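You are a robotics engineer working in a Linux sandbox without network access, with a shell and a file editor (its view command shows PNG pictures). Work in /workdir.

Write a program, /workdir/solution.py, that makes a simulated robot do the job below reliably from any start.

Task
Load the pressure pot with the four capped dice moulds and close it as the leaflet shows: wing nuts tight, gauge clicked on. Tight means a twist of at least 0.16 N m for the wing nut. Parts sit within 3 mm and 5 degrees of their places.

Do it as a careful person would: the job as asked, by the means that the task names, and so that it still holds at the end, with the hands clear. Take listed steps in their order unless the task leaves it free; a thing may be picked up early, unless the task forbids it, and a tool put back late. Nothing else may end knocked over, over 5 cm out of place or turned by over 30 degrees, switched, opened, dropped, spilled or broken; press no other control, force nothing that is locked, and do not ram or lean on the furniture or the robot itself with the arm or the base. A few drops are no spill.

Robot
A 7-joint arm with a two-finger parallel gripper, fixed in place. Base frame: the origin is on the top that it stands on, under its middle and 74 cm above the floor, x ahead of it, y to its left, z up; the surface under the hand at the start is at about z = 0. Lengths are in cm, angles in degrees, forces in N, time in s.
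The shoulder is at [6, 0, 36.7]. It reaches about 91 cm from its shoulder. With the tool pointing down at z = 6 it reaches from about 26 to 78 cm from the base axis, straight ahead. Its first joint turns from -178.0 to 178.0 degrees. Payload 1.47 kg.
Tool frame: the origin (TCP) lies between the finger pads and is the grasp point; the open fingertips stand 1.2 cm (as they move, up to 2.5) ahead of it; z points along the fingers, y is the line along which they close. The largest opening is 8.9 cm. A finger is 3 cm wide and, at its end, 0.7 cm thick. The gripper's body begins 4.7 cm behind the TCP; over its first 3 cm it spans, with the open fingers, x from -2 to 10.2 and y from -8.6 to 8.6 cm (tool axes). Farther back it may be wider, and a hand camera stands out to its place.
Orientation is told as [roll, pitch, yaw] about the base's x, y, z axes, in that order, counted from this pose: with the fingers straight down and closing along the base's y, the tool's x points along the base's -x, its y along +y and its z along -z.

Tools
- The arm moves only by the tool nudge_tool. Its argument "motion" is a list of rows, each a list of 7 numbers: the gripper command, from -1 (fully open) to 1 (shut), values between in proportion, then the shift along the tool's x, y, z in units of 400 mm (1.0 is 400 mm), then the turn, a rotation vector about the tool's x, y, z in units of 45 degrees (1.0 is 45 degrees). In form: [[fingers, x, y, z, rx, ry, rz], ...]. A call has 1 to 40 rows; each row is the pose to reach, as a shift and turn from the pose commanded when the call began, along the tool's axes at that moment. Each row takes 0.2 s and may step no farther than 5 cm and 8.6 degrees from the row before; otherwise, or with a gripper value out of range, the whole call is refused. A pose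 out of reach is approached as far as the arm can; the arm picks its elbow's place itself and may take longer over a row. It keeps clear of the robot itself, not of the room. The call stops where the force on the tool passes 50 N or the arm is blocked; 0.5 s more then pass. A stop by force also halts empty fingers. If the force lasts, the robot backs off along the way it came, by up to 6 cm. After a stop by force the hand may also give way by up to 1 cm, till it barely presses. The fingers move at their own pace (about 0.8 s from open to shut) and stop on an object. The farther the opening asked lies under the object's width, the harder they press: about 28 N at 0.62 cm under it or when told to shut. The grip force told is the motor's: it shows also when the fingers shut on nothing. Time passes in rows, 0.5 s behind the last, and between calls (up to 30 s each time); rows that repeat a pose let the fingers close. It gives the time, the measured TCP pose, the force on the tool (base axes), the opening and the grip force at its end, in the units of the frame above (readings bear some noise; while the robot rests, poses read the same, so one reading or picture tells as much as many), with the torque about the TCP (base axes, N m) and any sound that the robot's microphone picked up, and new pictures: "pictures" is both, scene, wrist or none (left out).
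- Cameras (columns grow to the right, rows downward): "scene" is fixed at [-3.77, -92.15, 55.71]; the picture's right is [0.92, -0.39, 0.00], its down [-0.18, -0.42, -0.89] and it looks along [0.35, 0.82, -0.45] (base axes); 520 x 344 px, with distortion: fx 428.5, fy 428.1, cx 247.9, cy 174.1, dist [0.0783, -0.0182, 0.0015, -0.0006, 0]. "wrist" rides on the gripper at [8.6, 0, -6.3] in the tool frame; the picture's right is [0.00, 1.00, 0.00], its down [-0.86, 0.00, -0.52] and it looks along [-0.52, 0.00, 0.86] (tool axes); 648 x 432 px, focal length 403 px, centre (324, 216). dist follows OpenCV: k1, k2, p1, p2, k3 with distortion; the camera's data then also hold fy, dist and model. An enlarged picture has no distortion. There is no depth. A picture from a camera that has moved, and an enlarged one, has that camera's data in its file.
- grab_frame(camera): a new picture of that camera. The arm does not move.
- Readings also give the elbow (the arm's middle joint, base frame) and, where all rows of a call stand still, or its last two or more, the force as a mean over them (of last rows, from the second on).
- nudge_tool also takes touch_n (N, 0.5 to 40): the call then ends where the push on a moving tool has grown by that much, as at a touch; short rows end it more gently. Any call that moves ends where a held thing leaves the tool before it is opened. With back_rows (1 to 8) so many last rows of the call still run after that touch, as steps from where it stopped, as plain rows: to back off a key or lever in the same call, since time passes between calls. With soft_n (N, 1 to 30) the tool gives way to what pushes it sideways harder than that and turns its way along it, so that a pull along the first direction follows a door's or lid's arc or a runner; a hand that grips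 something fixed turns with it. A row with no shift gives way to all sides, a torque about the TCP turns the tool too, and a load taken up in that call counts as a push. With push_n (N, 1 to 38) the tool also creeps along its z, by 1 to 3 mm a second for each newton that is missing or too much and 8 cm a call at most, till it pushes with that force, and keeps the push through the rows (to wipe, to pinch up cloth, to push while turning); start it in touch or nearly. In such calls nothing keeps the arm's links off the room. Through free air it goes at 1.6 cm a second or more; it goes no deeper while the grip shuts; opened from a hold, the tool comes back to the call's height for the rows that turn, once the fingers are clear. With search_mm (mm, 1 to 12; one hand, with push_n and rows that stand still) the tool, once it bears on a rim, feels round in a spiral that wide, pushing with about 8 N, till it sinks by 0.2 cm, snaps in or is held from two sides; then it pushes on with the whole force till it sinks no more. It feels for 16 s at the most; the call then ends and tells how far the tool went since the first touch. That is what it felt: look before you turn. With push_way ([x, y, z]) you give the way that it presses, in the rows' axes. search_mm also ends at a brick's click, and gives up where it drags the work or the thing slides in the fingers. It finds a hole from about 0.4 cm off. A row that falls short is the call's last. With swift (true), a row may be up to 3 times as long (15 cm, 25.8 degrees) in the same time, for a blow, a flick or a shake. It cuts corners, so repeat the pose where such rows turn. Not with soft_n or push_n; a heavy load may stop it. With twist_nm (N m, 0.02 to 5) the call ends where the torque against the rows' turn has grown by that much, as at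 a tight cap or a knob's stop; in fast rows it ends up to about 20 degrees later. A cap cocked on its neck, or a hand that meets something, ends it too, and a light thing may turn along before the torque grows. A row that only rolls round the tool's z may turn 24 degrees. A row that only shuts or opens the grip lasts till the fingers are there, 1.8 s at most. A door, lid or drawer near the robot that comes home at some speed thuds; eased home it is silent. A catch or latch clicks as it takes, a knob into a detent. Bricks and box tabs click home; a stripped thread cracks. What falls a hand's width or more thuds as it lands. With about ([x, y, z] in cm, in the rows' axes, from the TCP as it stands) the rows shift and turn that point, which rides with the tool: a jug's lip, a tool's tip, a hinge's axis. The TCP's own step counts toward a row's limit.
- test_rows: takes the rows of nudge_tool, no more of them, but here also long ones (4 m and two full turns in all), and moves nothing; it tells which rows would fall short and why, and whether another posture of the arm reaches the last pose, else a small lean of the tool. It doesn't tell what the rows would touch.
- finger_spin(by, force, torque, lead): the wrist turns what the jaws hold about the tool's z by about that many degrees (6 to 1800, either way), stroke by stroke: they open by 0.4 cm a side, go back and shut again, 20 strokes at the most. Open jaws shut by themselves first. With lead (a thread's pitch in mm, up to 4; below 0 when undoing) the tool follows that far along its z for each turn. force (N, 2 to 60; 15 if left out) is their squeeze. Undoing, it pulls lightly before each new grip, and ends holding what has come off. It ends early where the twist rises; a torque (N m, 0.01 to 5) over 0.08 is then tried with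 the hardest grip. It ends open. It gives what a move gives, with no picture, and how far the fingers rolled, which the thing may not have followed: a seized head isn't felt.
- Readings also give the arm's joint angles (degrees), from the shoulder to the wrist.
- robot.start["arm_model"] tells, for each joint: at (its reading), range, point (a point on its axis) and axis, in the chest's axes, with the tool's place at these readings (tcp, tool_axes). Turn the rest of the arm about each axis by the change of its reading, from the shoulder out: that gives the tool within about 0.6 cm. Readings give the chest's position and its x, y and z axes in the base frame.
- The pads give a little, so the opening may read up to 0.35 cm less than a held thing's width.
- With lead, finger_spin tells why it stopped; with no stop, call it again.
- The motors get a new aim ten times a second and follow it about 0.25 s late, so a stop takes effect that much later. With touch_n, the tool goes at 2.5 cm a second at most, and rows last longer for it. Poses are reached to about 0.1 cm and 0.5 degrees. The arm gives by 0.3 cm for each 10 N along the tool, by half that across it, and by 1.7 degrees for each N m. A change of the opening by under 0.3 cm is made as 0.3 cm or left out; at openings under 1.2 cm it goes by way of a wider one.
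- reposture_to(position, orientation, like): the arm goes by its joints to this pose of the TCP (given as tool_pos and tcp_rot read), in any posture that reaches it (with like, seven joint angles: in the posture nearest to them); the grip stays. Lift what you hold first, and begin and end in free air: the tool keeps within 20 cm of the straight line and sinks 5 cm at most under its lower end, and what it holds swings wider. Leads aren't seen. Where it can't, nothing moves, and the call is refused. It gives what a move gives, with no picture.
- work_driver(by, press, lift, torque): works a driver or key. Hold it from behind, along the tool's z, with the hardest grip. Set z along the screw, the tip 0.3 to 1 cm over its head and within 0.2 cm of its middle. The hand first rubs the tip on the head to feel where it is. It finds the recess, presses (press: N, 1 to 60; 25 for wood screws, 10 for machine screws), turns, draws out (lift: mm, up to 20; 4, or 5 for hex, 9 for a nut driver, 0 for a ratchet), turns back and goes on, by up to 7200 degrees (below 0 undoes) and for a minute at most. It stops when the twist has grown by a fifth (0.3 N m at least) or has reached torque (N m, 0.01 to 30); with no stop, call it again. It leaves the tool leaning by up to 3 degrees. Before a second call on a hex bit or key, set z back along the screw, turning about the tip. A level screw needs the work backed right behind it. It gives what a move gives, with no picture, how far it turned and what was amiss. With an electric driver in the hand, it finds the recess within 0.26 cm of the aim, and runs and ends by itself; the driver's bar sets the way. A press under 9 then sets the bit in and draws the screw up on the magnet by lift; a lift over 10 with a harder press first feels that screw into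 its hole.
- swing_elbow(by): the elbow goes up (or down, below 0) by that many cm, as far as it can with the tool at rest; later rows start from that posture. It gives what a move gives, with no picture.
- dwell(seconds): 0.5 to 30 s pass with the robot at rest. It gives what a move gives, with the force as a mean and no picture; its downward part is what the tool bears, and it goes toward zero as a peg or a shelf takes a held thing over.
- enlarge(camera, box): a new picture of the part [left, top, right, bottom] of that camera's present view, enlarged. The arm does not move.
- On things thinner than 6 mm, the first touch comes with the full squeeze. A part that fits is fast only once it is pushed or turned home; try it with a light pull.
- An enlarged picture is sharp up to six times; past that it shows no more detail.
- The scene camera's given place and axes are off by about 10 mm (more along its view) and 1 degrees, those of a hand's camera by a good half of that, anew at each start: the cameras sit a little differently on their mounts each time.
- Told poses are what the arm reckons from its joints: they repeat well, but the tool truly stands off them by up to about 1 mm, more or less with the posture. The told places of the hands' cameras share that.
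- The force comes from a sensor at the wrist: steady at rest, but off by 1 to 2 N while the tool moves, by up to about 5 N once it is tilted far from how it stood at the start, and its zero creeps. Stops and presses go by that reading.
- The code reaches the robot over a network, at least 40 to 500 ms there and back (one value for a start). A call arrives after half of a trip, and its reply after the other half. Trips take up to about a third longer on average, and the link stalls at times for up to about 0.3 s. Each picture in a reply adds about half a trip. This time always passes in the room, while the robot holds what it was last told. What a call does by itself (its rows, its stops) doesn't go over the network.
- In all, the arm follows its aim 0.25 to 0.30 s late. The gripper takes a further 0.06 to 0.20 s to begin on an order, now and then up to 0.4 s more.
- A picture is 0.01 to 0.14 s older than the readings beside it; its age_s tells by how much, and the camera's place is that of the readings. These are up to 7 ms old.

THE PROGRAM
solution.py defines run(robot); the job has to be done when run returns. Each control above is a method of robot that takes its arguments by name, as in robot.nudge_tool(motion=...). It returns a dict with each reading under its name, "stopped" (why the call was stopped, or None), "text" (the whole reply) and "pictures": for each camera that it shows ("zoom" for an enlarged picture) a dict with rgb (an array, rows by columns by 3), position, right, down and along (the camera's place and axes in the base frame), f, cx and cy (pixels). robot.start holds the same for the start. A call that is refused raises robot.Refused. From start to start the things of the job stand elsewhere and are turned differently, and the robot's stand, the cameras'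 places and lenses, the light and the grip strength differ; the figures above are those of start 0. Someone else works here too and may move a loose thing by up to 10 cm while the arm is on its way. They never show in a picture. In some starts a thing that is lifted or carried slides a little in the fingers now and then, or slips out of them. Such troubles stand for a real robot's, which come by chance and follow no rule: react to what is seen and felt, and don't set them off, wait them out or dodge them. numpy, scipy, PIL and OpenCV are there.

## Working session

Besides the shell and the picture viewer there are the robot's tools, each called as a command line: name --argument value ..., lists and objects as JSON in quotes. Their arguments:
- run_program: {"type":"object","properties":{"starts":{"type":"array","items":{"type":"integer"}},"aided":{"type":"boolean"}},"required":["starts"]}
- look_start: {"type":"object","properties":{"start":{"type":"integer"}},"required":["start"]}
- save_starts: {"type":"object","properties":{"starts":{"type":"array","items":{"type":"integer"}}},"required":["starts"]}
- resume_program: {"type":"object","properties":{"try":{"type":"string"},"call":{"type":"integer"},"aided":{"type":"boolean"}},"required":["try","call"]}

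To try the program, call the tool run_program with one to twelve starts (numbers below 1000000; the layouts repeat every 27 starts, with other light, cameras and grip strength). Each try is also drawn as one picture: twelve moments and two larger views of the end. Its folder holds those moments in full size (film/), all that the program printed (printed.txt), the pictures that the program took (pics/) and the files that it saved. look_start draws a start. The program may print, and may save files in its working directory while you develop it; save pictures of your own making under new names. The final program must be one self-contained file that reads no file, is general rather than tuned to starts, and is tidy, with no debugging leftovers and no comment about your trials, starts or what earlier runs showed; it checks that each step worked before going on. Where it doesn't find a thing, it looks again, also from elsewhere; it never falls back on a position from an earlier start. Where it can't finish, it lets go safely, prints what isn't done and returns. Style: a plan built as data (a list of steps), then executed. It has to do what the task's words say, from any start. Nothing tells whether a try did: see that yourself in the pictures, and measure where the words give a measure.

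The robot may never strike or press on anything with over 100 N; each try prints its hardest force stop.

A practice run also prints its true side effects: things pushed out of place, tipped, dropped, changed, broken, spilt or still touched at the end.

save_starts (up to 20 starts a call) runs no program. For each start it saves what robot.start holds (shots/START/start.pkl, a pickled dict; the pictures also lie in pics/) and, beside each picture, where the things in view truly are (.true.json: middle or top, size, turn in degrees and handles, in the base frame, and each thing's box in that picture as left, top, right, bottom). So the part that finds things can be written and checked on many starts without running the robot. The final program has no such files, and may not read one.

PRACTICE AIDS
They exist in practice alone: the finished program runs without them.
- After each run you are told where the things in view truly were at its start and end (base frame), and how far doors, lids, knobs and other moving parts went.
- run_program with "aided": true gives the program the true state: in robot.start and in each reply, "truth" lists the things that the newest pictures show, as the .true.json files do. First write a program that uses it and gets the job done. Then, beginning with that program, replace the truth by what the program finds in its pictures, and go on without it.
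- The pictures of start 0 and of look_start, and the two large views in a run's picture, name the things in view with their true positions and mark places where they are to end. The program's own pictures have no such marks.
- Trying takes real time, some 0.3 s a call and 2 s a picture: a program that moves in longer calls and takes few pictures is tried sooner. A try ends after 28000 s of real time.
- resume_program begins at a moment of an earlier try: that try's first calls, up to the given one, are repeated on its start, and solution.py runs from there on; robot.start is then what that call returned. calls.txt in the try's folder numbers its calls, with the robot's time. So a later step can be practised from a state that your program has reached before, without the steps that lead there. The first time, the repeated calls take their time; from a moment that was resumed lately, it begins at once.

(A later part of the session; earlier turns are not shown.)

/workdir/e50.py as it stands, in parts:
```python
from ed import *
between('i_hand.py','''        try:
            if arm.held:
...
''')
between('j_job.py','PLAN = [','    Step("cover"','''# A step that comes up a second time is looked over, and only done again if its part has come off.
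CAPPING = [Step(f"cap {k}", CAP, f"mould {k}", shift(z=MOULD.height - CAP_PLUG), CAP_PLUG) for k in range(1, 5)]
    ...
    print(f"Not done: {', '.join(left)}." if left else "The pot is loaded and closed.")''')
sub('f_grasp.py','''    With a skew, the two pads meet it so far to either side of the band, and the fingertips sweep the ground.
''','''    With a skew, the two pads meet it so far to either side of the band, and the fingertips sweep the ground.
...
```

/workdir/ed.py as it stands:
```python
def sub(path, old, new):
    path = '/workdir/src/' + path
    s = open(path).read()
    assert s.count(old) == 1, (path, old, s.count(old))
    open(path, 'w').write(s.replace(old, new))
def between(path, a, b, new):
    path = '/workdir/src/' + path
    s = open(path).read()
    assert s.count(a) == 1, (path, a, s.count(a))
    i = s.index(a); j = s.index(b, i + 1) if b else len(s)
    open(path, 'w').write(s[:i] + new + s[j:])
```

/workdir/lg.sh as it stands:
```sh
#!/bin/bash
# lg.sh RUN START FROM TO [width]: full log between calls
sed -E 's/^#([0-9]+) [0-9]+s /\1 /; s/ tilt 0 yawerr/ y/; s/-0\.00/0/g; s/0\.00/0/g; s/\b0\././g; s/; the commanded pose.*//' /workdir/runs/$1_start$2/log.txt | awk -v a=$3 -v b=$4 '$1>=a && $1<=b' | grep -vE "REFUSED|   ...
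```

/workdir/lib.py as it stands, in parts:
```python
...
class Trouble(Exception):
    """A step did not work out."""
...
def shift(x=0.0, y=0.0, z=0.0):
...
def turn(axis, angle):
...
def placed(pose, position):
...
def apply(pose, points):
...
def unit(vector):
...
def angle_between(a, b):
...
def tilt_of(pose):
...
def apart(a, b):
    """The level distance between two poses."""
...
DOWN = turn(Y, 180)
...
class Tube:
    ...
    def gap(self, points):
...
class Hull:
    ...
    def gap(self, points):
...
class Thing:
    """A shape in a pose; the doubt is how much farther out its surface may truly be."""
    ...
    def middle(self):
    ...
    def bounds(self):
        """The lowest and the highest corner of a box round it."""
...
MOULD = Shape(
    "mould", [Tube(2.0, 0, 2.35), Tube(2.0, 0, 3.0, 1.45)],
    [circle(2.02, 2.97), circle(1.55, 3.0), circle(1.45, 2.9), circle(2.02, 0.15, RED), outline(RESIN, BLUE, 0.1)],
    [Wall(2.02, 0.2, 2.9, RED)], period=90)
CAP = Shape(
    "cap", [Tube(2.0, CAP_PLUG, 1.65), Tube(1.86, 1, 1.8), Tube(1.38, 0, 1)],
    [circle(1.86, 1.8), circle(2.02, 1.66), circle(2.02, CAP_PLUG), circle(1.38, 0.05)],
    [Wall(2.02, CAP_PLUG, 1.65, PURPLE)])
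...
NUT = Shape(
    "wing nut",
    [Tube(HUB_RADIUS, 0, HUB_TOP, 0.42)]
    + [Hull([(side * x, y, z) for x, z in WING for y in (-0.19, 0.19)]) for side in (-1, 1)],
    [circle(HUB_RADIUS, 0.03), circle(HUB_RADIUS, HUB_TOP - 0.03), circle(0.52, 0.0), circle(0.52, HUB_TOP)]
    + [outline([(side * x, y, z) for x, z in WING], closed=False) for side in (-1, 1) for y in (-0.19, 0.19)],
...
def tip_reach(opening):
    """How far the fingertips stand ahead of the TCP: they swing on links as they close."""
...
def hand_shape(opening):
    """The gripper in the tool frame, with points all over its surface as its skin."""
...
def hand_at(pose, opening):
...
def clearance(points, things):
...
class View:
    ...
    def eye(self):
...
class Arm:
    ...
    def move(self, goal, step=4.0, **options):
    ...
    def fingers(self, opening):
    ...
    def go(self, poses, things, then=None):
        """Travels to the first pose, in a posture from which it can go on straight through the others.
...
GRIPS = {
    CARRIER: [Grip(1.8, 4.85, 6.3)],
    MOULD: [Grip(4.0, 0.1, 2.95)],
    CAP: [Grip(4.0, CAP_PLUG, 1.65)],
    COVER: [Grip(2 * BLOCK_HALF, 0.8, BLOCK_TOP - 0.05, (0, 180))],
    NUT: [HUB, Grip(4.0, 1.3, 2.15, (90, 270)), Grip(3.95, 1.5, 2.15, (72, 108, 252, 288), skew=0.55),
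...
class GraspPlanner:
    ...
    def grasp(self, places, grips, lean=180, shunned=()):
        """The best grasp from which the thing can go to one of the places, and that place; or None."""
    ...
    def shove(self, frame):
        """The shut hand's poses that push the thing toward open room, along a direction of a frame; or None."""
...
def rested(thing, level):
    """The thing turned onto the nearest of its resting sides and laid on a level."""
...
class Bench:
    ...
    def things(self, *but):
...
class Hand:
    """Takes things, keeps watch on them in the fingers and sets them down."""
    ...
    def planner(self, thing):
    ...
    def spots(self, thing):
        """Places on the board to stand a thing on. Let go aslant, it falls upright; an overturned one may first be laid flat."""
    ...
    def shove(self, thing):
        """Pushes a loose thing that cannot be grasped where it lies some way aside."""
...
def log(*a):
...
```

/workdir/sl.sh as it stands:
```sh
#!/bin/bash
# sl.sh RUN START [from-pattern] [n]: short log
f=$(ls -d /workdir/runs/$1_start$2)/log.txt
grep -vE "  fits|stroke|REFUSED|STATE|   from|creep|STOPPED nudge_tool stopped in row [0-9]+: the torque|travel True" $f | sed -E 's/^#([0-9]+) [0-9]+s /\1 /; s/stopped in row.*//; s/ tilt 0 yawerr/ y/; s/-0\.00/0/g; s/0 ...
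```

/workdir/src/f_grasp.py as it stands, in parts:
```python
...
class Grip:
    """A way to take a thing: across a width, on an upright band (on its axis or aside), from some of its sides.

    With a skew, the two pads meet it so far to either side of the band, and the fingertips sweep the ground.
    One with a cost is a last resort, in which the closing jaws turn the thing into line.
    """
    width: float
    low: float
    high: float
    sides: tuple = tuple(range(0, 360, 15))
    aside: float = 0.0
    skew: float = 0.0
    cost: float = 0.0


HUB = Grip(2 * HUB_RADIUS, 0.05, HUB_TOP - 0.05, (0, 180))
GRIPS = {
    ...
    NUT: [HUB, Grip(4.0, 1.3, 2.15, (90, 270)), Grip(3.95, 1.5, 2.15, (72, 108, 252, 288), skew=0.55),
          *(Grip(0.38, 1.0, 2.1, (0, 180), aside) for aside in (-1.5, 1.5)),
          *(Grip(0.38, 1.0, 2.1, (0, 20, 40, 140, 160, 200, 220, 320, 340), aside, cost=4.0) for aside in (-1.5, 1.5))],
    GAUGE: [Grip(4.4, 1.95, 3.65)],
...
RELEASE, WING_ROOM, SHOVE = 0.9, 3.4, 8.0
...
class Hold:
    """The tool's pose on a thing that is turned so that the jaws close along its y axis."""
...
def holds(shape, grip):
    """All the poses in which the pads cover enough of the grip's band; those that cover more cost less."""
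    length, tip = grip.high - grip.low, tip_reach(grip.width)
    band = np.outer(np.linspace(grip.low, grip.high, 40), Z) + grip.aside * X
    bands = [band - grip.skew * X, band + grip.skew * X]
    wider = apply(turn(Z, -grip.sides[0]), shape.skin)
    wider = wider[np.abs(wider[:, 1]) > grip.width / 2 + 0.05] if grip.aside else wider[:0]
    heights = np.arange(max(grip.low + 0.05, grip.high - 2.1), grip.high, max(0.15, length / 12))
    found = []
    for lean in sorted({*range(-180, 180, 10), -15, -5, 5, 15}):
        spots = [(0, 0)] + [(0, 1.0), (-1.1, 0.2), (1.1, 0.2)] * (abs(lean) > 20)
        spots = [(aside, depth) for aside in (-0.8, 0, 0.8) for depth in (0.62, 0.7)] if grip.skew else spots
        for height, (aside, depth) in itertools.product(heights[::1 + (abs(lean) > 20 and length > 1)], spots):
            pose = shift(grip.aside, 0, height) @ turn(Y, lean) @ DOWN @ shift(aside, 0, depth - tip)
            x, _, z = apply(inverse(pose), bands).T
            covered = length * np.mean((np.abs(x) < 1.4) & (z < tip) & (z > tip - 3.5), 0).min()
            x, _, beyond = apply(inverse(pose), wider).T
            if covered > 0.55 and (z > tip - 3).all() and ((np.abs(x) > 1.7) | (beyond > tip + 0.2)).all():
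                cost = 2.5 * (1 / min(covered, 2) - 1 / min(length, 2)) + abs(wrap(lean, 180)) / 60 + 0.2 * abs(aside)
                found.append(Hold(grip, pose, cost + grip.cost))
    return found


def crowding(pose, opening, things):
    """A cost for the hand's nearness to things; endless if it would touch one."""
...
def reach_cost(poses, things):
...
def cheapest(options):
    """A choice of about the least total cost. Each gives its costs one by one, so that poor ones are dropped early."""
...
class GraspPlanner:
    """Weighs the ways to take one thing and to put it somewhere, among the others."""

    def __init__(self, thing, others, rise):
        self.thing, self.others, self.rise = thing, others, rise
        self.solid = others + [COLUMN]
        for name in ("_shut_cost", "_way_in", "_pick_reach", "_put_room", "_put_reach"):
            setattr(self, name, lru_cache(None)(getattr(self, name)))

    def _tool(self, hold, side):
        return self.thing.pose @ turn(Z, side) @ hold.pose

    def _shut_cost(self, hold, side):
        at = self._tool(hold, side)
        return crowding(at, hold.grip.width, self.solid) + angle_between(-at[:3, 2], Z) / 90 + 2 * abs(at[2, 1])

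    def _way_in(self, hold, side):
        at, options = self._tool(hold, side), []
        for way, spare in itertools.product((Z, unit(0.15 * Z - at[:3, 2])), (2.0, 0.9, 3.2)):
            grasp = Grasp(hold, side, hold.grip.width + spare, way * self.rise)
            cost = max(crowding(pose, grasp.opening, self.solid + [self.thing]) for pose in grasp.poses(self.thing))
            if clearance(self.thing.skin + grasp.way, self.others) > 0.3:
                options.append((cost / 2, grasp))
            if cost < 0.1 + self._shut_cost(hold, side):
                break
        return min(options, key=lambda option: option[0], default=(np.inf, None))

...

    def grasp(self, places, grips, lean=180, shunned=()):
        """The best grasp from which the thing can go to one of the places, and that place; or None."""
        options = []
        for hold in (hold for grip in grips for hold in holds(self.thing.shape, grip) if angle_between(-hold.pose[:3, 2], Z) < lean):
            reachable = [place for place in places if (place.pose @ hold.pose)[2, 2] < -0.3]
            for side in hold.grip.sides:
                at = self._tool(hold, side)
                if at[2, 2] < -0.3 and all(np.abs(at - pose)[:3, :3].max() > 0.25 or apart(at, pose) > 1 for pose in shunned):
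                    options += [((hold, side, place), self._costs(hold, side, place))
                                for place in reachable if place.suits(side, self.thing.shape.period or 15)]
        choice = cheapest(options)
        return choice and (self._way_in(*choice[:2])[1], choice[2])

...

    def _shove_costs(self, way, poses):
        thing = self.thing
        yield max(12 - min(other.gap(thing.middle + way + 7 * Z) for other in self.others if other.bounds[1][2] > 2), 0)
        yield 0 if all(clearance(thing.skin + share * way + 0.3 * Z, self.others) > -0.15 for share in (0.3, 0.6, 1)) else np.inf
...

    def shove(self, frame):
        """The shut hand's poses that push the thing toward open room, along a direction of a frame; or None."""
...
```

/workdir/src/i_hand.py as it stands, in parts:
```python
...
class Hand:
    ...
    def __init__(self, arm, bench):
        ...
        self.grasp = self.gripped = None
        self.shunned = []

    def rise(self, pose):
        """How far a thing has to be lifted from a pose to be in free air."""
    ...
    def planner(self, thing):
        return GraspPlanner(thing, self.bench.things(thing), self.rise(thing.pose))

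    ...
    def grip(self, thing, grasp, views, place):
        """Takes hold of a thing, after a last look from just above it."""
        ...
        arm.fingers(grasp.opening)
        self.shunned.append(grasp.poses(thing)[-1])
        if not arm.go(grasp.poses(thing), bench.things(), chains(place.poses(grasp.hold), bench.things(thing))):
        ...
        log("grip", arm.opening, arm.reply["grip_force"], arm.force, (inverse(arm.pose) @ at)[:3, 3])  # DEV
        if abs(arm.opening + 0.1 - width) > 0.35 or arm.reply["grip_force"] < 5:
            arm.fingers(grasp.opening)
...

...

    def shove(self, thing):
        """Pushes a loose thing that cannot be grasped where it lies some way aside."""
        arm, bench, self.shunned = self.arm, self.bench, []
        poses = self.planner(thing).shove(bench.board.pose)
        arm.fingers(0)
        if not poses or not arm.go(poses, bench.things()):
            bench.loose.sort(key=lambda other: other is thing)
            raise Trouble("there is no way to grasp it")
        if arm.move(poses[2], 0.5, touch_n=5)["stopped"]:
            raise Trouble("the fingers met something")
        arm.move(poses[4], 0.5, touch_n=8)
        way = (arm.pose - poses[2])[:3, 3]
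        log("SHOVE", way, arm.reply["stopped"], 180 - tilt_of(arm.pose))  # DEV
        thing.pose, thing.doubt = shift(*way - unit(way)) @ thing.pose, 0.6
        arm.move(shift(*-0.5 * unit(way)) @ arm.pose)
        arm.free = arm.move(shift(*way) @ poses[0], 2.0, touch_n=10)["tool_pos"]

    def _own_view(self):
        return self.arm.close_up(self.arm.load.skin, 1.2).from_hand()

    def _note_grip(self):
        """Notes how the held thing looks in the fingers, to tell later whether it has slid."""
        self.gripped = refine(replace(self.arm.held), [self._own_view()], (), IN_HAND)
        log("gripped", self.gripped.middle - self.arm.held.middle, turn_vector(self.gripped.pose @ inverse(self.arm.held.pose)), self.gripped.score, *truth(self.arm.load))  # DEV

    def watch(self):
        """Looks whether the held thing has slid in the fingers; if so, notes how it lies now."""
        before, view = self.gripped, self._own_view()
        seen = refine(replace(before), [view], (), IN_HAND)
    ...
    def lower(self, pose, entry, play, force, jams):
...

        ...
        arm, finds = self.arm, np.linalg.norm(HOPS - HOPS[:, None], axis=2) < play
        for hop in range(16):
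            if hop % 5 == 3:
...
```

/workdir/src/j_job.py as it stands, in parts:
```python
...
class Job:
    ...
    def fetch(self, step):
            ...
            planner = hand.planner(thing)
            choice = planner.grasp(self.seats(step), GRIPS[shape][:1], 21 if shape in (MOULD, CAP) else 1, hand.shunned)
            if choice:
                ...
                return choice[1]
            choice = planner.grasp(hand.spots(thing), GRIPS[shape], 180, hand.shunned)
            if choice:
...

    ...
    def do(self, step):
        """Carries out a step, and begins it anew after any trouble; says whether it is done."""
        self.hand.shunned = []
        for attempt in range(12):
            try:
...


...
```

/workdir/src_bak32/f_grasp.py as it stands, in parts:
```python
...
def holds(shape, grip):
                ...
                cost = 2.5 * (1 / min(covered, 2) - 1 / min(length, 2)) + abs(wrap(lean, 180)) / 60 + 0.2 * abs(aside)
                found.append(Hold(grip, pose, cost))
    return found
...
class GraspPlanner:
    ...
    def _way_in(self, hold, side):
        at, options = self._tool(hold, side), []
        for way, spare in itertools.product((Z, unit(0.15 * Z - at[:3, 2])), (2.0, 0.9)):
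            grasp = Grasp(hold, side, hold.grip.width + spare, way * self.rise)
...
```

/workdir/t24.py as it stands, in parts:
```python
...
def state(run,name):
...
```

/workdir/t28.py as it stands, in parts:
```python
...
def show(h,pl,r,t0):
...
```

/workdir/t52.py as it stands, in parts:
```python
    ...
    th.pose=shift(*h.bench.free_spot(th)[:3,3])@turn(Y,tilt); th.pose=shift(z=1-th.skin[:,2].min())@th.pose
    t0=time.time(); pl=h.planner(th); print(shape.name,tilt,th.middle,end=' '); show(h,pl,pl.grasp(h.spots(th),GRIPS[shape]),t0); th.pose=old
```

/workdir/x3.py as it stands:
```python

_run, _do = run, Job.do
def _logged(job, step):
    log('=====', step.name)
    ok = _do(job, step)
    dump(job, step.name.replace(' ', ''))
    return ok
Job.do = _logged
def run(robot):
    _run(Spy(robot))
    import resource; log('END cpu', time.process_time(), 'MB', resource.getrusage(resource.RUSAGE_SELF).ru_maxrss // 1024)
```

```bash
cd /workdir && ./sl.sh 035 53 "===== wing nut 1" 400 150 | grep -vE "hover|gripped|in hand|^[0-9]+ down|pull|base|STOPPED" | sed -E 's/mount.*//' | head -100; grep -A14 EXPERIMENT runs/035_start{59,53}/log.txt | grep -E "retest|EXPER|TROUB" | cut -c1-120
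```

```text
621 ===== wing nut 1
630 inspect wing nut 2 [24.97 2.01 2.10] tilt 0 score .56
643   travel False 2 [-93, 48, 107, 164, 28, -5, 28] [44, 19, 27]
656 grip 1.68 21.90 [.08 1.03 1.57] [.01 -.03 .03]
712 pot [26.53 19.82 8.82] -89.85 .71 moved [.04 0] .13 
719 check wing nut 1 [.01 -.06 -.04] [-.82 -.61 38.81] .78
719 ===== wing nut 2
729 inspect wing nut 2 [16.63 6.15 2.10] tilt 0 score .61
729 REGRASP 3.95 175.00 0
733 SHORT row 2 (row 2: the arm would meet the robot's body; short by 2.4 cm and .0 degrees; no clear posture reaches the last pose from here; it does
737 SHORT row 2 (row 2: the arm would meet the robot's body; short by 2.3 cm and .0 degrees; no clear posture reaches the last pose from here; it does
743 SHORT row 2 (row 2: the arm would meet the robot's body; short by 2.3 cm and .0 degrees; no clear posture reaches the last pose from here; it does
743   travel False False [100, 40, -94, 176, -106, -42, 110] [17, 6, 10]
744 TROUBLE wing nut 2 there is no way to it
755 pot [26.50 19.82 8.82] -89.77 .67 moved [-.02 0] .08 
766 inspect wing nut 2 [16.61 6.17 2.10] tilt 0 score .61
766 REGRASP 3.95 120 0
778 grip 3.92 17.90 [-.48 1.55 1.77] [.02 -.03 0]
784 SOUND heard: thud
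784 TROUBLE wing nut 2 it has slipped out of the fingers
784 SLIP at [17.72 -1.67 13.88] .93
793 pot [26.54 19.82 8.81] -89.76 .70 moved [.04 0] .01 
800 inspect wing nut 2 [14.84 -1.73 2.49] tilt 110.09 score .33
808 inspect wing nut 2 [9.07 -15.19 1.10] tilt 0 score .68
808 REGRASP 3.95 120 0
819 grip 3.92 17.20 [-1.44 1.72 1.46] [0 -.05 0]
828 SLID
840 inspect wing nut 2 [36.21 -15.93 2.10] tilt 0 score .64
852 grip 1.68 22.80 [-1.31 1.74 1.25] [-.01 0 -.02]
862 SLID
908 pot [26.53 19.80 8.81] -89.84 .69 moved [-.01 -.02] -.08 
917 check wing nut 2 [-.02 -.02 -.13] [-.33 .25 59.87] .77
917 ===== wing nut 3
926 inspect wing nut 2 [23.36 -25.87 .73] tilt 121.00 score .73
926 REGRASP 4.00 60 90
939 grip 4.00 21.30 [-1.16 1.41 1.26] [.06 -.03 -.06]
944 SOUND heard: thud
944 TROUBLE wing nut 3 it has slipped out of the fingers
944 SLIP at [26.67 -40.86 12.83] 86.73
954 pot [26.48 19.85 8.81] -89.59 .66 moved [-.05 .04] .25 
963 inspect wing nut 2 [28.28 -40.55 1.10] tilt 180 score .67
963 REGRASP 1.68 20 90
975 grip 1.68 23.00 [-1.23 1.15 1.44] [-.04 -.08 .02]
982 TROUBLE wing nut 3 it has slipped out of the fingers
982 SLIP at [31.57 -32.76 9.38] 143.30
990 pot [26.51 19.84 8.81] -89.62 .70 moved [.02 -.01] -.03 
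997 inspect wing nut 2 [31.08 -31.65 .87] tilt 89.79 score .71
997 REGRASP 3.95 90 25.00
1011 grip 3.97 18.40 [-1.23 .93 .86] [-.02 .02 -.08]
1028 SLID
1040 inspect wing nut 2 [33.80 -20.65 2.10] tilt 0 score .73
1052 grip 1.68 21.20 [-1.01 .82 1.02] [-.05 -.03 .01]
1058 SOUND heard: thud
1058 TROUBLE wing nut 3 it has slipped out of the fingers
1058 SLIP at [40.74 11.92 15.16] .54
1102 pot [26.52 19.80 8.80] -89.94 .72 moved [.07 -.08] -.24 
1109 survey [('gau', 42, 28, .67), ('win', 41, 11, .61), ('win', 18, 2, .53), ('win', 13, 16, .47)]
1118 inspect wing nut 2 [40.99 10.98 2.12] tilt 1.54 score .75
1118 REGRASP 3.95 175.00 0
1127 grip 3.92 18.10 [-.56 1.16 1.35] [.01 .01 .05]
1152 inspect wing nut 2 [37.45 -11.29 2.11] tilt .69 score .77
1160 grip 1.68 20.50 [-1.01 1.07 .79] [-.01 0 -.02]
1220 pot [26.51 19.80 8.80] -89.69 .67 moved [-.02 0] .25 
1227 check wing nut 3 [0 -.01 -.08] [-.11 -.05 13.61] .80
1227 ===== wing nut 4
1235 inspect wing nut 2 [19.55 1.91 1.73] tilt 121.00 score .74
1239 SHORT row 1, 2 (row 1: the arm would meet the robot's body; short by .3 cm and .0 degrees; another posture of the arm reaches the last pose)
1243 SHORT row 1, 2 (row 1: the arm would meet the robot's body; short by .4 cm and .0 degrees; another posture of the arm reaches the last pose)
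1250 SHORT row 1, 2 (row 1: the arm would meet the robot's body; short by .4 cm and .0 degrees; another posture of the arm reaches the last pose)
1260 SHORT row 1, 2 (row 1: the arm would meet the robot's body; short by .5 cm and .0 degrees; another posture of the arm reaches the last pose)
1260 TROUBLE wing nut 4 there is no way to grasp it
1271 pot [26.48 19.81 8.80] -89.75 .70 moved [-.03 .01] -.06 
1281 inspect wing nut 2 [12.40 17.52 1.45] tilt 52.36 score .27
1290 inspect wing nut 2 [19.51 1.92 1.73] tilt 121.00 score .72
1297 SHORT row 1, 2 (row 1: the arm would meet the robot's body; short by .6 cm and .0 degrees; another posture of the arm reaches the last pose)
1305 SHORT row 1, 2 (row 1: the arm would meet the robot's body; short by .4 cm and .0 degrees; another posture of the arm reaches the last pose)
1309 SHORT row 1, 2 (row 1: the arm would meet the robot's body; short by .5 cm and .0 degrees; another posture of the arm reaches the last pose)
1318 SHORT row 1, 2 (row 1: the arm would meet the robot's body; short by .4 cm and .0 degrees; another posture of the arm reaches the last pose)
1318 TROUBLE wing nut 4 there is no way to grasp it
1325 pot [26.47 19.81 8.79] -89.48 .62 moved [-.01 0] .27 
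1334 inspect wing nut 2 [19.49 1.91 1.73] tilt 121.00 score .65
1345 SHORT row 1 (row 1: the arm would meet the robot's body; short by 1.1 cm and 2.0 degrees; no clear posture reaches the last pose from here; it do
1345   travel False 4 [36, -36, -23, 177, 130, 10, -90] [33, 10, 20]
1391 SHORT row 1, 2 (row 1: the arm would meet the robot's body; short by .6 cm and .0 degrees; another posture of the arm reaches the last pose)
1395 SHORT row 1, 2 (row 1: the arm would meet the robot's body; short by .6 cm and .0 degrees; another posture of the arm reaches the last pose)
1403 SHORT row 1, 2 (row 1: the arm would meet the robot's body; short by .6 cm and .0 degrees; another posture of the arm reaches the last pose)
1403 TROUBLE wing nut 4 there is no way to grasp it
1441 pot [26.48 19.80 8.79] -89.70 .74 moved [-.01 -.02] 1.30 
1450 survey [('gau', 42, 28, .61), ('win', 18, 1, .55)]
1458 inspect wing nut 2 [19.50 1.93 1.73] tilt 121.00 score .78
1464 SHORT row 1, 2 (row 1: the arm would meet the robot's body; short by .6 cm and .0 degrees; another posture of the arm reaches the last pose)
1474 SHORT row 1, 2 (row 1: the arm would meet the robot's body; short by .5 cm and .0 degrees; another posture of the arm reaches the last pose)
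1482 SHORT row 1, 2 (row 1: the arm would meet the robot's body; short by .6 cm and .0 degrees; another posture of the arm reaches the last pose)
1487 SHORT row 1, 2 (row 1: the arm would meet the robot's body; short by .6 cm and .0 degrees; another posture of the arm reaches the last pose)
1487 TROUBLE wing nut 4 there is no way to grasp it
1493 pot [26.46 19.80 8.79] -90.18 .73 moved [-.02 .01] -.48 
1506 inspect wing nut 2 [19.51 1.96 1.73] tilt 121.00 score .61
1513 SHORT row 1, 2 (row 1: the arm would meet the robot's body; short by .4 cm and .0 degrees; another posture of the arm reaches the last pose)
1521 SHORT row 1, 2 (row 1: the arm would meet the robot's body; short by .5 cm and .0 degrees; another posture of the arm reaches the last pose)
1529 SHORT row 1, 2 (row 1: the arm would meet the robot's body; short by .5 cm and .0 degrees; another posture of the arm reaches the last pose)
runs/035_start59/log.txt:#1192 3815s EXPERIMENT wing nut 1
runs/035_start59/log.txt-#1199 3823s TROUBLE there is no way to grasp it
runs/035_start59/log.txt:#1201 3825s EXPERIMENT wing nut 2
runs/035_start59/log.txt-#1208 3835s TROUBLE there is no way to grasp it
```

```bash
cd /workdir && ./lg.sh 035 42 1137 1190 200; grep -E "REGRASP|inspect wing" runs/031_start15/log.txt | cut -c1-150; cat > t53.py <<'E'
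from t40 import *
s,b=state('035_start42','wingnut4'); h=Hand(None,b)
nut=[t for t in b.loose if t.shape is NUT][0]; print(nut.middle,nut.pose[:3,:3].T)
def best(nut,grips):
    pl=h.planner(nut)
    for g in grips:
        t0=time.time(); print('  ',g.width,g.aside,g.cost,end=' '); show(h,pl,pl.grasp(h.spots(nut),[g]),t0)
if __name__=='__main__':
    best(nut,GRIPS[NUT])
    nut.pose=shift(10.89-nut.middle[0],-22.62-nut.middle[1])@shift(*nut.middle)@turn(Z,46)@shift(*-nut.middle)@nut.pose
    print(nut.middle,nut.pose[:3,:3].T); best(nut,GRIPS[NUT])
    s,b=state('035_start53','wingnut4'); h=Hand(None,b)
    nut=[t for t in b.loose if t.shape is NUT and t.doubt==0][0]; print(nut.middle,nut.pose[:3,:3].T); best(nut,GRIPS[NUT])
    p=h.planner(nut).shove(b.board.pose); print([q[:3,3] for q in p],p[0][:3,:3].T)
E
python t53.py
```

```text
1137 check wing nut 3 [0 -.07 .02] [-.35 .17 -18.85] .82
1137 ===== wing nut 4
1145   fits [(.24, .24, 13), (.31, .24, 0), (.73, .73, 91), (.87, .67, 90)]
1145 inspect wing nut 2 [10.89 -22.62 .84] tilt 90 score .67
1145 REGRASP .38 100 12.00
1151 hover [-.11 -.07 0] .81
1157 grip 0 20.70 [2.12 -2.35 .67] [.02 .01 -.01]
1158 gripped [.07 .08 -.15] [.04 -7.50 -5.12] .32
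1161 gripped [.02 .10 -.02] [-.10 .68 5.78] .17
1169   travel True 4 [-128, 53, 33, 111, 14, 79, -147] [16, -33, 9]
1172 in hand [.08 0 .08] [.03 .46 -.49] .05
1184   fits [(.06, .06, 9), (.15, .15, 135)]
1184 inspect wing nut 2 [15.69 -31.11 3.49] tilt 134.85 score .15
#579 1518s inspect wing nut 2 [13.60 -50.82 2.10] tilt 0.00 score 0.72 | err [-0.00 0.08 -0.00] tilt 0 yawerr -0.17
#670 1809s inspect wing nut 2 [10.85 -22.59 0.84] tilt 90.00 score 0.70 | err [0.05 0.01 0.04] tilt 90 yawerr -1.33
#691 1879s inspect wing nut 2 [24.45 -25.26 2.10] tilt 0.00 score 0.70 | err [-0.05 0.04 -0.00] tilt 0 yawerr -0.17
#777 2176s inspect wing nut 2 [10.26 -29.74 0.73] tilt 121.00 score 0.71 | err [0.06 0.06 0.03] tilt 121 yawerr -0.41
#777 2179s REGRASP 4.00 60.00 90.00
#814 2243s inspect wing nut 2 [17.72 -34.89 1.84] tilt 90.00 score 0.75 | err [0.02 0.01 0.04] tilt 90 yawerr -1.44
#814 2245s REGRASP 3.95 90.00 25.00
#850 2312s inspect wing nut 2 [17.81 -35.10 2.10] tilt 0.00 score 0.76 | err [-0.09 0.00 -0.00] tilt 0 yawerr -0.49
#938 2635s inspect wing nut 2 [10.87 -22.56 0.84] tilt 90.00 score 0.71 | err [0.07 0.04 0.04] tilt 90 yawerr -0.63
#953 2671s inspect wing nut 2 [10.77 -29.32 0.84] tilt 90.00 score 0.72 | err [0.07 -0.02 0.04] tilt 90 yawerr 0.97
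#953 2673s REGRASP 3.95 90.00 25.00
#988 2734s inspect wing nut 2 [17.80 -32.60 2.10] tilt 0.00 score 0.57 | err [-0.00 0.00 -0.00] tilt 0 yawerr 0.75
[ 11.67 -18.74   0.84] [[-0.62 -0.72 -0.31]
 [-0.2  -0.23  0.95]
 [-0.75  0.66 -0.  ]]
   1.68 0.0 0.0 NONE 0.9
   4.0 0.0 0.0 NONE 0.9
   3.95 0.0 0.0 NONE 2.3
   0.38 -1.5 0.0 NONE 0.2
   0.38 1.5 0.0 NONE 0.2
   0.38 -1.5 4.0 NONE 0.8
   0.38 1.5 4.0 NONE 0.6
[ 10.89 -22.62   0.84] [[ 0.08 -0.95 -0.31]
 [ 0.03 -0.31  0.95]
 [-1.   -0.09 -0.  ]]
   1.68 0.0 0.0 NONE 0.4
   4.0 0.0 0.0 NONE 0.5
   3.95 0.0 0.0 NONE 1.3
   0.38 -1.5 0.0 NONE 0.1
   0.38 1.5 0.0 NONE 0.1
   0.38 -1.5 4.0 NONE 0.5
   0.38 1.5 4.0 NONE 0.4
[19.49  1.9   1.73] [[-0.97 -0.25 -0.  ]
 [-0.13  0.5   0.86]
 [-0.21  0.83 -0.52]]
   1.68 0.0 0.0 NONE 0.6
   4.0 0.0 0.0 NONE 0.9
   3.95 0.0 0.0 NONE 1.8
   0.38 -1.5 0.0 NONE 0.1
   0.38 1.5 0.0 NONE 0.1
   0.38 -1.5 4.0 NONE 0.7
   0.38 1.5 4.0 NONE 0.7
[array([16.33,  3.94,  9.13]), array([16.33,  3.94,  6.63]), array([16.33,  3.94,  4.13]), array([19.8 ,  1.94,  4.13]), array([23.26, -0.06,  4.13]), array([23.26, -0.06,  9.13])] [[ 0.97 -0.   -0.26]
 [-0.   -1.    0.  ]
 [-0.26  0.   -0.97]]
```

```bash
cd /workdir && ./sl.sh 035 44 "===== mould 2" 34 150 | sed -E 's/mount.*//'; ./sl.sh 035 44 "===== cap 1" 14 150 | sed -E 's/mount.*//';  ./sl.sh 035 59 "===== gauge" 34 150 | sed -E 's/mount.*//'; for s in 62 44 40; do grep -E " face | dial " runs/035_start$s/log.txt; done
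```

```text
205 ===== mould 2
213 inspect mould 2 [18.51 22.16 2.50] tilt 0 score .81
218 hover [.03 -.01 0] .87
224 grip 3.88 19.60 [.34 -.35 -.16] [-.03 -.06 .03]
225 gripped [-.30 0 .24] [-.07 -1.46 1.50] .70
235 in hand [-.03 .03 .12] [.03 -.62 1.88] .73
236 base [-.03 .03 0] .59
242 down [0 0] [.02 -.06 .63] [.43 1.15 2.66]
248 down [.05 .10] [.07 .12 .05] [-1.16 .23 4.77]
259 check mould 2 [-.24 -.02 .07] [-.80 2.45 -4.90] .68
267 check mould 2 [-.14 .03 0] [.07 .85 -5.28] .68
267 TROUBLE mould 2 it does not sit in its place
276 pot [26.48 -10.05 1.00] -90.08 .83 moved [-.01 .01] -.09 
283 inspect mould 2 [29.58 -6.96 3.73] tilt .49 score .70
288 hover [.01 -.02 0] .82
294 grip 3.88 20.30 [.05 -.23 .02] [.01 -.05 -.03]
295 gripped [.11 -.10 -.14] [-.11 -.26 4.62] .19
298 gripped [-.35 -.01 .18] [.04 -1.48 -.90] .75
302 in hand [-.01 .01 0] [0 -.02 .37] .73
303 base [-.08 0 0] .59
308 down [0 0] [.03 .01 .33] [.61 .60 -.07]
310 down [0 0] [.01 .02 -.09] [.01 .02 5.82]
318 check mould 2 [.02 -.19 .01] [-2.02 -1.43 -.45] .75
318 ===== mould 3
326 inspect mould 2 [32.17 39.49 1.50] tilt .12 score .87
334 hover [-.02 -.10 0] .82
340 grip 3.88 20.20 [0 .14 -.25] [.07 0 .03]
341 gripped [-.31 0 .30] [-.05 -1.08 .40] .73
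353 in hand [-.09 .02 .04] [-.06 -.16 .29] .65
354 base [-.01 .09 0] .56
360 down [0 0] [0 -.02 .54] [-.85 .32 2.99]
365 down [-.15 .05] [-.16 .05 .02] [-.33 -.18 4.17]
374 check mould 3 [-.20 -.23 -.08] [0 .15 1.07] .73
374 ===== mould 4
497 ===== cap 1
505 inspect cap 2 [33.73 29.36 1.90] tilt 0 score .62
510 hover [.01 -.02 0] .80
512 TROUBLE cap 1 the fingers do not get round it
520 pot [26.46 -10.04 .99] -90.03 .80 moved [-.02 .01] .04 
528 inspect cap 2 [32.91 26.73 3.08] tilt 123.58 score .14
534 inspect cap 2 [37.54 22.08 1.90] tilt 0 score .73
541 hover [0 -.01 0] .75
547 grip 3.84 15.70 [.12 -.23 -.35] [-.02 -.01 .04]
548 gripped [-.25 .01 .21] [-.20 -1.60 -4.05] .79
559 in hand [-.02 -.01 .03] [-.07 -.05 -2.45] .78
560 base [-.03 .10 0] .83
566 down [0 0] [-.03 0 -.04] [-.21 -.17 2.70]
575 check cap 1 [-.07 -.07 -.12] [-.11 .13 -.03] .80
1092 ===== gauge
1101 inspect gauge 2 [42.49 4.61 2.90] tilt 0 score .51
1107 hover [.08 -.13 0] .65
1113 grip 4.40 20.90 [.24 -.25 -.43] [-.01 .03 .07]
1114 gripped [-.03 -.02 -.03] [-.07 .81 .97] .70
1122 in hand [-.02 .02 -.04] [-.05 -.17 .56] .75
1123 base [-.17 -.15 0] .75
1128 down [0 0] [.13 0 -.07] [-1.43 -.15 8.51]
1129 in hand [-.01 0 -.01] [-.02 -.10 .26] .71
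1130 face 1.87
1132 in hand [-.02 .01 -.03] [-.01 -.10 .09] .72
1133 face .27
1134 click [-1.70 -4.50 14.60] [.14 .04 -.87] None None
1137 pull False [-.06 -.04 .53] [3.30 .60 -2.50]
1139 in hand [.06 -.01 -.85] [.04 -2.06 -.39] .65
1139 SLID
1140 face -.44
1145 SOUND heard: snap
1145 press [0 -.60 -.60] [.12 .08 -.05] snap 
1146 TROUBLE gauge it has not snapped in
1155 pot [26.39 10.21 8.82] -89.85 .66 moved [-.07 0] .32 
1162 check gauge [.06 -.03 -.03] [-1.22 -.28 -1.82] .73
1170 hover [-.02 -.10 0] .80
1173 grip 4.40 20.90 [1.39 -.53 -.21] [-.01 -.03 .08]
1174 gripped [-.04 -.01 -.01] [.06 .81 -.80] .69
1175 in hand [0 0 0] [.04 .03 -.55] .66
1176 face -.75
1177 click [-4.10 -2.70 15.00] [-.01 .08 -.62] None None
1180 pull True [0 0 0] [1.70 .10 -.50]
1192 check gauge [.04 .04 -.09] [.44 -.71 .25] .67
1192 dial .75
1192 EXPERIMENT wing nut 1
1199 check wing nut 1 [.03 .21 -.12] [.64 .70 28.85] .76
1199 TROUBLE there is no way to grasp it
#1031 3382s face 0.08
#1047 3415s dial 1.11
#1517 4146s face -0.38
#1532 4181s dial 2.27
#981 3122s face 0.12
#997 3156s dial 2.02
```

```bash
cd /workdir && ./lg.sh 035 44 505 530 200 | cut -c1-150; grep -E "survey|inspect cap" runs/035_start44/log.txt | cut -c1-260; sed -n '500,512p' runs/035_start44/calls.txt; ls runs/035_start44/pics | grep png | awk -F_ '$1>560 && $1<660' | tr '\n' ' '
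```

```text
505   fits [(.76, .76, 0), (.82, .62, 0)]
505 inspect cap 2 [33.73 29.36 1.90] tilt 0 score .62
510 hover [.01 -.02 0] .80
512 TROUBLE cap 1 the fingers do not get round it
520 pot [26.46 -10.04 .99] -90.03 .80 moved [-.02 .01] .04 mount [-.47 -.48 .01] [-.28 .28 -.01]
528   fits [(.07, .07, 7), (.14, .14, 124)]
528 inspect cap 2 [32.91 26.73 3.08] tilt 123.58 score .14
#62 255s survey [('cov', 37, -49, 0.84), ('car', 22, 11, 0.72), ('mou', 26, 22, 0.72), ('mou', 18, 22, 0.71), ('mou', 32, 39, 0.69), ('mou', 18, 29, 0.67), ('cap', 34, 29, 0.77), ('cap', 37, 22, 0.76), ('cap', 40, -3, 0.76), ('cap', 46, 16, 0.72), ('gau', 34, 
#505 1290s inspect cap 2 [33.73 29.36 1.90] tilt 0.00 score 0.62
#528 1341s inspect cap 2 [32.91 26.73 3.08] tilt 123.58 score 0.14
#534 1351s inspect cap 2 [37.54 22.08 1.90] tilt 0.00 score 0.73
#583 1475s inspect cap 2 [40.21 -3.16 1.90] tilt 0.00 score 0.78
#631 1614s inspect cap 2 [46.59 15.74 1.90] tilt 0.00 score 0.68
#743 1965s survey [('cov', 37, -49, 0.83), ('cap', 31, 25, 0.76), ('gau', 34, -24, 0.7), ('win', 20, -24, 0.59), ('win', 12, -51, 0.58), ('win', 12, -46, 0.57), ('win', 12, -36, 0.55)]
#749 1986s inspect cap 2 [31.22 24.61 1.90] tilt 0.00 score 0.79
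#1340 3676s survey [('gau', 34, -24, 0.68), ('win', 10, -37, 0.52)]
500 797.5 s test_rows
501 797.6 s enlarge
502 800.3 s nudge_tool
503 801.7 s nudge_tool
504 802.5 s nudge_tool
505 803.4 s nudge_tool
506 804.2 s nudge_tool
507 806.4 s nudge_tool
508 806.5 s enlarge
509 807.7 s nudge_tool
510 809.0 s nudge_tool
511 815.5 s reposture_to
512 816.7 s reposture_to
561_wrist.png 565_wrist.png 570_zoom.png 574_zoom.png 577_zoom.png 580_zoom.png 587_zoom.png 594_zoom.png 606_zoom.png 607_zoom.png 618_zoom.png 622_zoom.png 626_zoom.png 631_zoom.png 638_zoom.png 642_zoom.png 655_zoom.png 656_zoom.png 
```

```bash
cd /workdir && grep -h -B3 "REGRASP 0.38" runs/02[5-9]_start*/log.txt runs/03[0-2]_start*/log.txt | grep -E "inspect|REGRASP" | cut -c1-120; cat > e51.py <<'E'
from ed import *
sub('f_grasp.py','''    One with a cost is a last resort, in which the closing jaws turn the thing into line.
''','')
sub('f_grasp.py','''    cost: float = 0.0


HUB =''','''

HUB =''')
sub('f_grasp.py','''for aside in (-1.5, 1.5)),
          *(Grip(0.38, 1.0, 2.1, (0, 20, 40, 140, 160, 200, 220, 320, 340), aside, cost=4.0) for aside in (-1.5, 1.5))],''','''for aside in (-1.5, 1.5))],''')
sub('f_grasp.py','found.append(Hold(grip, pose, cost + grip.cost))','found.append(Hold(grip, pose, cost))')
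sub('f_grasp.py','(2.0, 0.9, 3.2))','(2.0, 0.9))')
sub('f_grasp.py','''    """Weighs the ways to take one thing and to put it somewhere, among the others."""

    def __init__(self, thing, others, rise):
        self.thing, self.others, self.rise = thing, others, rise
''','''    """Weighs the ways to take one thing and to put it somewhere, among the others. It shuns tool poses that were tried."""

    def __init__(self, thing, others, rise, tried):
        self.thing, self.others, self.rise, self.tried = thing, others, rise, tried
''')
sub('f_grasp.py','''"_put_room", "_put_reach"):''','''"_put_room", "_put_reach", "_path_cost"):''')
sub('f_grasp.py','''    def _shut_cost(''','''    def _is_new(self, at):
        return all(np.abs(at - pose)[:3, :3].max() > 0.25 or apart(at, pose) > 1 for pose in self.tried)

    def _shut_cost(''')
sub('f_grasp.py','def grasp(self, places, grips, lean=180, shunned=()):','def grasp(self, places, grips, lean=180):')
sub('f_grasp.py','''all(np.abs(at - pose)[:3, :3].max() > 0.25 or apart(at, pose) > 1 for pose in shunned):''','''self._is_new(at):''')
between('f_grasp.py','    def _shove_costs',None,'''    def _path_cost(self, *way):
        """A cost for sliding the thing along a way: the less room there is at its end, the more."""
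        thing, way = self.thing, np.array(way)
        if any(clearance(thing.skin + share * way + 0.3 * Z, self.others) < -0.15 for share in (0.3, 0.6, 1)):
            return np.inf
        return max(12 - min(other.gap(thing.middle + way + 7 * Z) for other in self.others if other.bounds[1][2] > 2), 0)

    def _shove_costs(self, opening, poses, way):
        yield self._path_cost(*way) + angle_between(-poses[0][:3, 2], Z) / 45
        for pose in poses[2::-1]:
            yield crowding(pose, opening, self.solid + [self.thing]) / 3
        for pose, gape in zip(poses[2:], (0, 0, opening, opening)):
            yield crowding(pose, gape, self.solid) / 3
        yield reach_cost(poses, self.others)

    def shove(self, frame):
        """A way to slide the thing toward open room, along a direction of a frame: the opening and the tool's poses; or None.

        The jaws either come down shut behind it and push, or open astride of it and drag it.
        """
        thing, skin, options = self.thing, hand_shape(1.8).skin, []
        outline, ground = thing.skin - thing.middle, thing.skin[:, 2].min()
        for spin, lean in itertools.product(range(0, 360, 30), range(-75, 76, 15)):
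            attitude = placed(frame, 0) @ turn(Z, spin) @ turn(Y, lean) @ DOWN
            points, across = apply(attitude, skin), outline @ attitude[:3, 1]
            tip = np.r_[points[points[:, 2] < points[:, 2].min() + 0.8, :2].mean(0), points[:, 2].min()]
            astride = thing.middle + attitude[:3, 1] * (across.max() + across.min()) / 2
            for heading, up, level in itertools.product(range(0, 360, 30), (Z, -attitude[:3, 2]), (ground + 0.35, thing.middle[2] - 0.2)):
                way = (frame @ turn(Z, heading))[:3, 0]
                for opening, spot in ((0.0, thing.middle + way * ((outline @ way).min() - 2)), (np.ptp(across) + 1, astride)):
                    start = placed(attitude, np.r_[spot[:2], level] - tip)
                    offsets = self.rise * up, self.rise / 2 * up, 0 * up, SHOVE / 2 * way, SHOVE * way, SHOVE * way + self.rise * up
                    poses = [shift(*offset) @ start for offset in offsets]
                    if self._is_new(start):
                        options.append(((opening, poses), self._shove_costs(opening, poses, (SHOVE - 0.5) * way)))
        return cheapest(options)
''')
sub('i_hand.py','self.rise(thing.pose))','self.rise(thing.pose), self.tried)')
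sub('i_hand.py','''        self.shunned = []

    def rise''','''        self.tried = []

    def rise''')
sub('i_hand.py','self.shunned.append(grasp','self.tried.append(grasp')
sub('i_hand.py','if abs(arm.opening + 0.1 - width) > 0.35 or','if abs(arm.opening + 0.1 - width) > min(0.35, 0.6 * width) or')
between('i_hand.py','    def shove(self','    def _own_view','''    def shove(self, thing):
        """Slides a loose thing that cannot be grasped where it lies some way aside."""
        arm, bench = self.arm, self.bench
        choice = self.planner(thing).shove(bench.board.pose)
        if not choice:
            self.tried = []
            bench.loose.sort(key=lambda other: other is thing)
            raise Trouble("there is no way to grasp it")
        opening, (above, _, start, _, end, _) = choice
        self.tried.append(start)
        arm.fingers(opening)
        if not arm.go(choice[1], bench.things()):
            raise Trouble("there is no way to it")
        if arm.move(start, 0.5, touch_n=5)["stopped"]:
            raise Trouble("the fingers met something")
        arm.fingers(0)
        log("SHOVE", opening, arm.opening, arm.force, 180 - tilt_of(arm.pose))  # DEV
        arm.move(end, 0.5, touch_n=8)
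        way = (arm.pose - start)[:3, 3]
        log("SHOVED", way, arm.reply["stopped"], arm.opening)  # DEV
        thing.pose, thing.doubt = shift(*way - 0.5 * unit(way)) @ thing.pose, 0.6
        if opening:
            arm.fingers(opening)
        else:
            arm.move(shift(*-0.5 * unit(way)) @ arm.pose)
        arm.free = arm.move(shift(*way) @ above, 2.0, touch_n=10)["tool_pos"]

''')
sub('j_job.py','''21 if shape in (MOULD, CAP) else 1, hand.shunned)''','''21 if shape in (MOULD, CAP) else 1)''')
sub('j_job.py','''GRIPS[shape], 180, hand.shunned)''','''GRIPS[shape])''')
sub('j_job.py','self.hand.shunned = []','self.hand.tried = []')
sub('j_job.py','range(12)','range(16)')
E
python e51.py && ./build.sh x3.py && grep -n shunned src/*.py; cat > t54.py <<'E'
from t40 import *
def lie(x,y,kind,yaw,b,shape=NUT):
    att={0:np.eye(4),90:turn(X,90)@turn(Z,18),121:turn(X,121),180:turn(X,180)}[kind]
    t=Thing(shape,turn(Z,yaw)@att); t.pose=shift(x-t.middle[0],y-t.middle[1],20)@t.pose
    for level in (1.0,0.0):
        r=rested(t,level)
        foot=r.skin[r.skin[:,2]<level+.1]
        if level==1 and (b.board.gap(foot-0.5*Z)<0).all() or level==0 and clearance(r.skin,[b.board])>0.02: return r
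def tell(pl,b):
    t0=time.time(); c=pl.shove(b.board.pose)
    if not c: return None,f'NO SHOVE {time.time()-t0:.0f}s'
    op,p=c; way=(p[4]-p[2])[:3,3]
    return way,f'shove op {op:.1f} way {way[:2].round(0)} lean {180-tilt_of(p[2]):.0f} at {p[2][:3,3].round(1)} {time.time()-t0:.0f}s'
if __name__=='__main__':
  for run,cases in (('032_start8',[(-3.9,-13.4,0,-41),(-7,-12,0,30)]),('035_start42',[None,(10.9,-22.6,90,-85)]),('035_start53',[None,(16.6,6.15,0,-106)])):
    s,b=state(run,'wingnut4'); h=Hand(None,b); first=[t for t in b.loose if t.shape is NUT and t.doubt==0]
    for c in cases:
        nut=lie(*c,b) if c else first[0]; b.loose=[nut]
        pl=h.planner(nut); print(run,nut.middle,round(tilt_of(nut.pose)),bool(pl.grasp(h.spots(nut),GRIPS[NUT])),tell(pl,b)[1],flush=True)
E
python t54.py
```

```text
#772 1484s inspect wing nut 2 [12.75 -54.44 1.49] tilt 48.94 score 0.65 | err [0.05 0.06 -0.01] tilt 49 yawerr -0.66
#772 1490s REGRASP 0.38 160.00 0.00
#66 282s inspect wing nut 2 [12.71 -54.40 1.47] tilt 48.79 score 0.75 | err [0.01 0.10 -0.03] tilt 49 yawerr -0.86
#66 289s REGRASP 0.38 pick 30.24 put 20.00 res 0.00 cpu 3.77
#108 348s inspect wing nut 2 [12.01 -51.01 1.44] tilt 46.83 score 0.76 | err [0.01 -0.01 -0.06] tilt 47 yawerr 1.06
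#108 351s REGRASP 0.38 pick 27.20 put 20.00 res 0.00 cpu 2.28
#120 355s inspect wing nut 2 [12.09 -14.68 1.57] tilt 51.22 score 0.82 | err [0.09 0.02 -0.03] tilt 51 yawerr -1.08
#120 361s REGRASP 0.38 pick 29.02 put 55.00 res 25.00 cpu 5.47
#173 423s inspect wing nut 2 [12.05 -14.63 1.55] tilt 50.78 score 0.78 | err [0.05 0.07 -0.05] tilt 51 yawerr -0.76
#173 429s REGRASP 0.38 pick 19.67 put 39.00 res 31.00 cpu 6.21
#127 422s inspect wing nut 2 [12.07 -14.66 1.51] tilt 50.82 score 0.82 | err [0.07 0.04 -0.09] tilt 51 yawerr -1.48
#127 431s REGRASP 0.38 pick 29.39 put 55.00 res 25.00 cpu 7.18
#208 518s inspect wing nut 2 [12.04 -14.65 1.51] tilt 50.87 score 0.77 | err [0.04 0.05 -0.09] tilt 51 yawerr -0.93
#208 526s REGRASP 0.38 pick 19.64 put 39.00 res 31.00 cpu 7.98
#266 610s inspect wing nut 2 [12.09 -14.65 1.53] tilt 51.16 score 0.80 | err [0.09 0.05 -0.07] tilt 51 yawerr -1.21
#266 619s REGRASP 0.38 pick 29.18 put 55.00 res 25.00 cpu 8.67
#335 684s inspect wing nut 2 [12.04 -14.62 1.52] tilt 50.72 score 0.80 | err [0.04 0.08 -0.08] tilt 51 yawerr -0.91
#335 692s REGRASP 0.38 pick 19.74 put 39.00 res 31.00 cpu 7.65
#391 760s inspect wing nut 2 [12.05 -14.64 1.53] tilt 50.58 score 0.75 | err [0.05 0.06 -0.07] tilt 51 yawerr -1.45
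#391 768s REGRASP 0.38 pick 29.61 put 55.00 res 25.00 cpu 7.97
#866 2104s inspect wing nut 2 [22.14 -25.32 4.55] tilt 0.78 score 0.07 | err [0.14 5.38 2.85] tilt 121 yawerr -22.65
#872 2120s inspect wing nut 2 [12.00 -51.00 1.56] tilt 50.40 score 0.71 | err [0.00 0.00 0.06] tilt 46 yawerr -0.73
#872 2122s REGRASP 0.38 160.00 0.00
#826 2073s inspect wing nut 2 [12.06 -14.66 1.56] tilt 50.37 score 0.80 | err [0.06 0.04 -0.04] tilt 51 yawerr -1.83
#826 2081s REGRASP 0.38 100.00 31.00
#820 2903s inspect wing nut 2 [9.10 -14.16 1.10] tilt 0.00 score 0.58 | err [-0.00 0.04 -0.00] tilt 0 yawerr -0.13
#820 2910s REGRASP 0.38 130.00 0.00
#993 3639s inspect wing nut 2 [2.73 -17.44 1.10] tilt 0.00 score 0.64 | err [0.03 0.06 -0.00] tilt 0 yawerr 0.11
#993 3645s REGRASP 0.38 130.00 0.00
032_start8 [ -3.9 -13.4   1.1] 0 False NO SHOVE 11s
032_start8 [ -7.  -12.    1.1] 0 False NO SHOVE 17s
035_start42 [ 11.67 -18.74   0.84] 90 False NO SHOVE 13s
035_start42 [ 10.9  -22.6    0.84] 90 False shove op 0.0 way [-0. -8.] lean 15 at [ 10.9 -19.1   3.5] 2s
035_start53 [19.49  1.9   1.73] 121 False shove op 4.5 way [ 7. -4.] lean 0 at [19.6  2.2  4.1] 2s
035_start53 [16.6   6.15  2.1 ] 0 True shove op 0.0 way [ 7. -4.] lean 60 at [15.2  7.   4.5] 4s
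```

```bash
cd /workdir && cat > t55.py <<'E'
from t54 import *
import collections
_ch=lib.cheapest
def why(run,c):
    s,b=state(run,'wingnut4'); h=Hand(None,b); first=[t for t in b.loose if t.shape is NUT and t.doubt==0]
    nut=lie(*c,b) if c else first[0]; b.loose=[nut]; pl=h.planner(nut); got=[]
    lib.cheapest=lambda o: got.extend(o); pl.shove(b.board.pose); lib.cheapest=_ch
    res={}
    for (op,poses),costs in got:
        if not op: continue
        key=tuple(poses[2].round(2).ravel())
        if key in res: continue
        out=[]
        for o,things in ((op,pl.solid+[nut]),(0,pl.solid)):
            sh=hand_at(poses[2],o).shape; pts=apply(poses[2],sh.skin); sl=0.035*(tip_reach(o)-sh.skin[:,2])
            out+=[(round(float((t.gap(pts)-sl).min()),2),t.shape.name,o>0,sh.skin[(t.gap(pts)-sl).argmin()].round(1).tolist()) for t in things]
        res[key]=(min(out),round(op,1),round(180-tilt_of(poses[2])),poses[2][:3,2].round(1),poses[2][:3,3].round(1),poses[2][2,0].round(1))
    for r in sorted(res.values(),key=lambda r:-r[0][0])[:6]: print(r)
why('032_start8',(-3.9,-13.4,0,-41)); print(); why('035_start42',None)
E
python t55.py
```

```text
((-0.67, "robot's stand", False, [2.4, -4.9, -4.5]), np.float64(4.8), 60, array([ 0.2,  0.8, -0.5]), array([ -4.2, -14.5,   2.9]), np.float64(0.9))
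((-0.67, "robot's stand", False, [2.4, -4.9, -4.5]), np.float64(4.8), 60, array([ 0.2,  0.8, -0.5]), array([ -4.2, -14.5,   3.5]), np.float64(0.9))
((-0.67, "robot's stand", False, [2.4, 4.9, -4.5]), np.float64(3.6), 60, array([-0.2,  0.8, -0.5]), array([ -3.6, -14.5,   2.9]), np.float64(0.9))
((-0.67, "robot's stand", False, [2.4, 4.9, -4.5]), np.float64(3.6), 60, array([-0.2,  0.8, -0.5]), array([ -3.6, -14.5,   3.5]), np.float64(0.9))
((-1.54, "robot's stand", False, [2.4, -4.9, -4.5]), np.float64(4.8), 45, array([ 0.2,  0.7, -0.7]), array([ -4.1, -14.1,   3.2]), np.float64(0.7))
((-1.54, "robot's stand", False, [2.4, 2.9, -4.5]), np.float64(3.6), 45, array([-0.2,  0.7, -0.7]), array([ -3.7, -14.1,   3.2]), np.float64(0.7))

((-0.17, 'board', np.True_, [1.5, -2.4, 2.3]), np.float64(4.9), 30, array([-0.2,  0.4, -0.9]), array([ 11.6, -19.1,   3.6]), np.float64(-0.5))
((-0.17, 'board', np.True_, [-1.5, 2.4, 2.3]), np.float64(4.9), 30, array([-0.2,  0.4, -0.9]), array([ 11.6, -19.1,   3.6]), np.float64(0.5))
((-0.2, 'board', np.True_, [-1.5, 2.4, 2.3]), np.float64(4.9), 45, array([-0.4,  0.6, -0.7]), array([ 11.9, -19.5,   3.5]), np.float64(0.7))
((-0.21, 'board', np.True_, [1.5, -2.2, 2.4]), np.float64(4.4), 15, array([ 0. ,  0.3, -1. ]), array([ 11.3, -19.1,   3.5]), np.float64(-0.3))
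((-0.21, 'board', np.True_, [-1.5, 2.2, 2.4]), np.float64(4.4), 15, array([ 0. ,  0.3, -1. ]), array([ 11.3, -19.1,   3.5]), np.float64(0.3))
((-0.23, 'board', np.True_, [1.5, -2.2, 2.4]), np.float64(4.4), 30, array([ 0. ,  0.5, -0.9]), array([ 11.3, -19. ,   3.6]), np.float64(-0.5))
```

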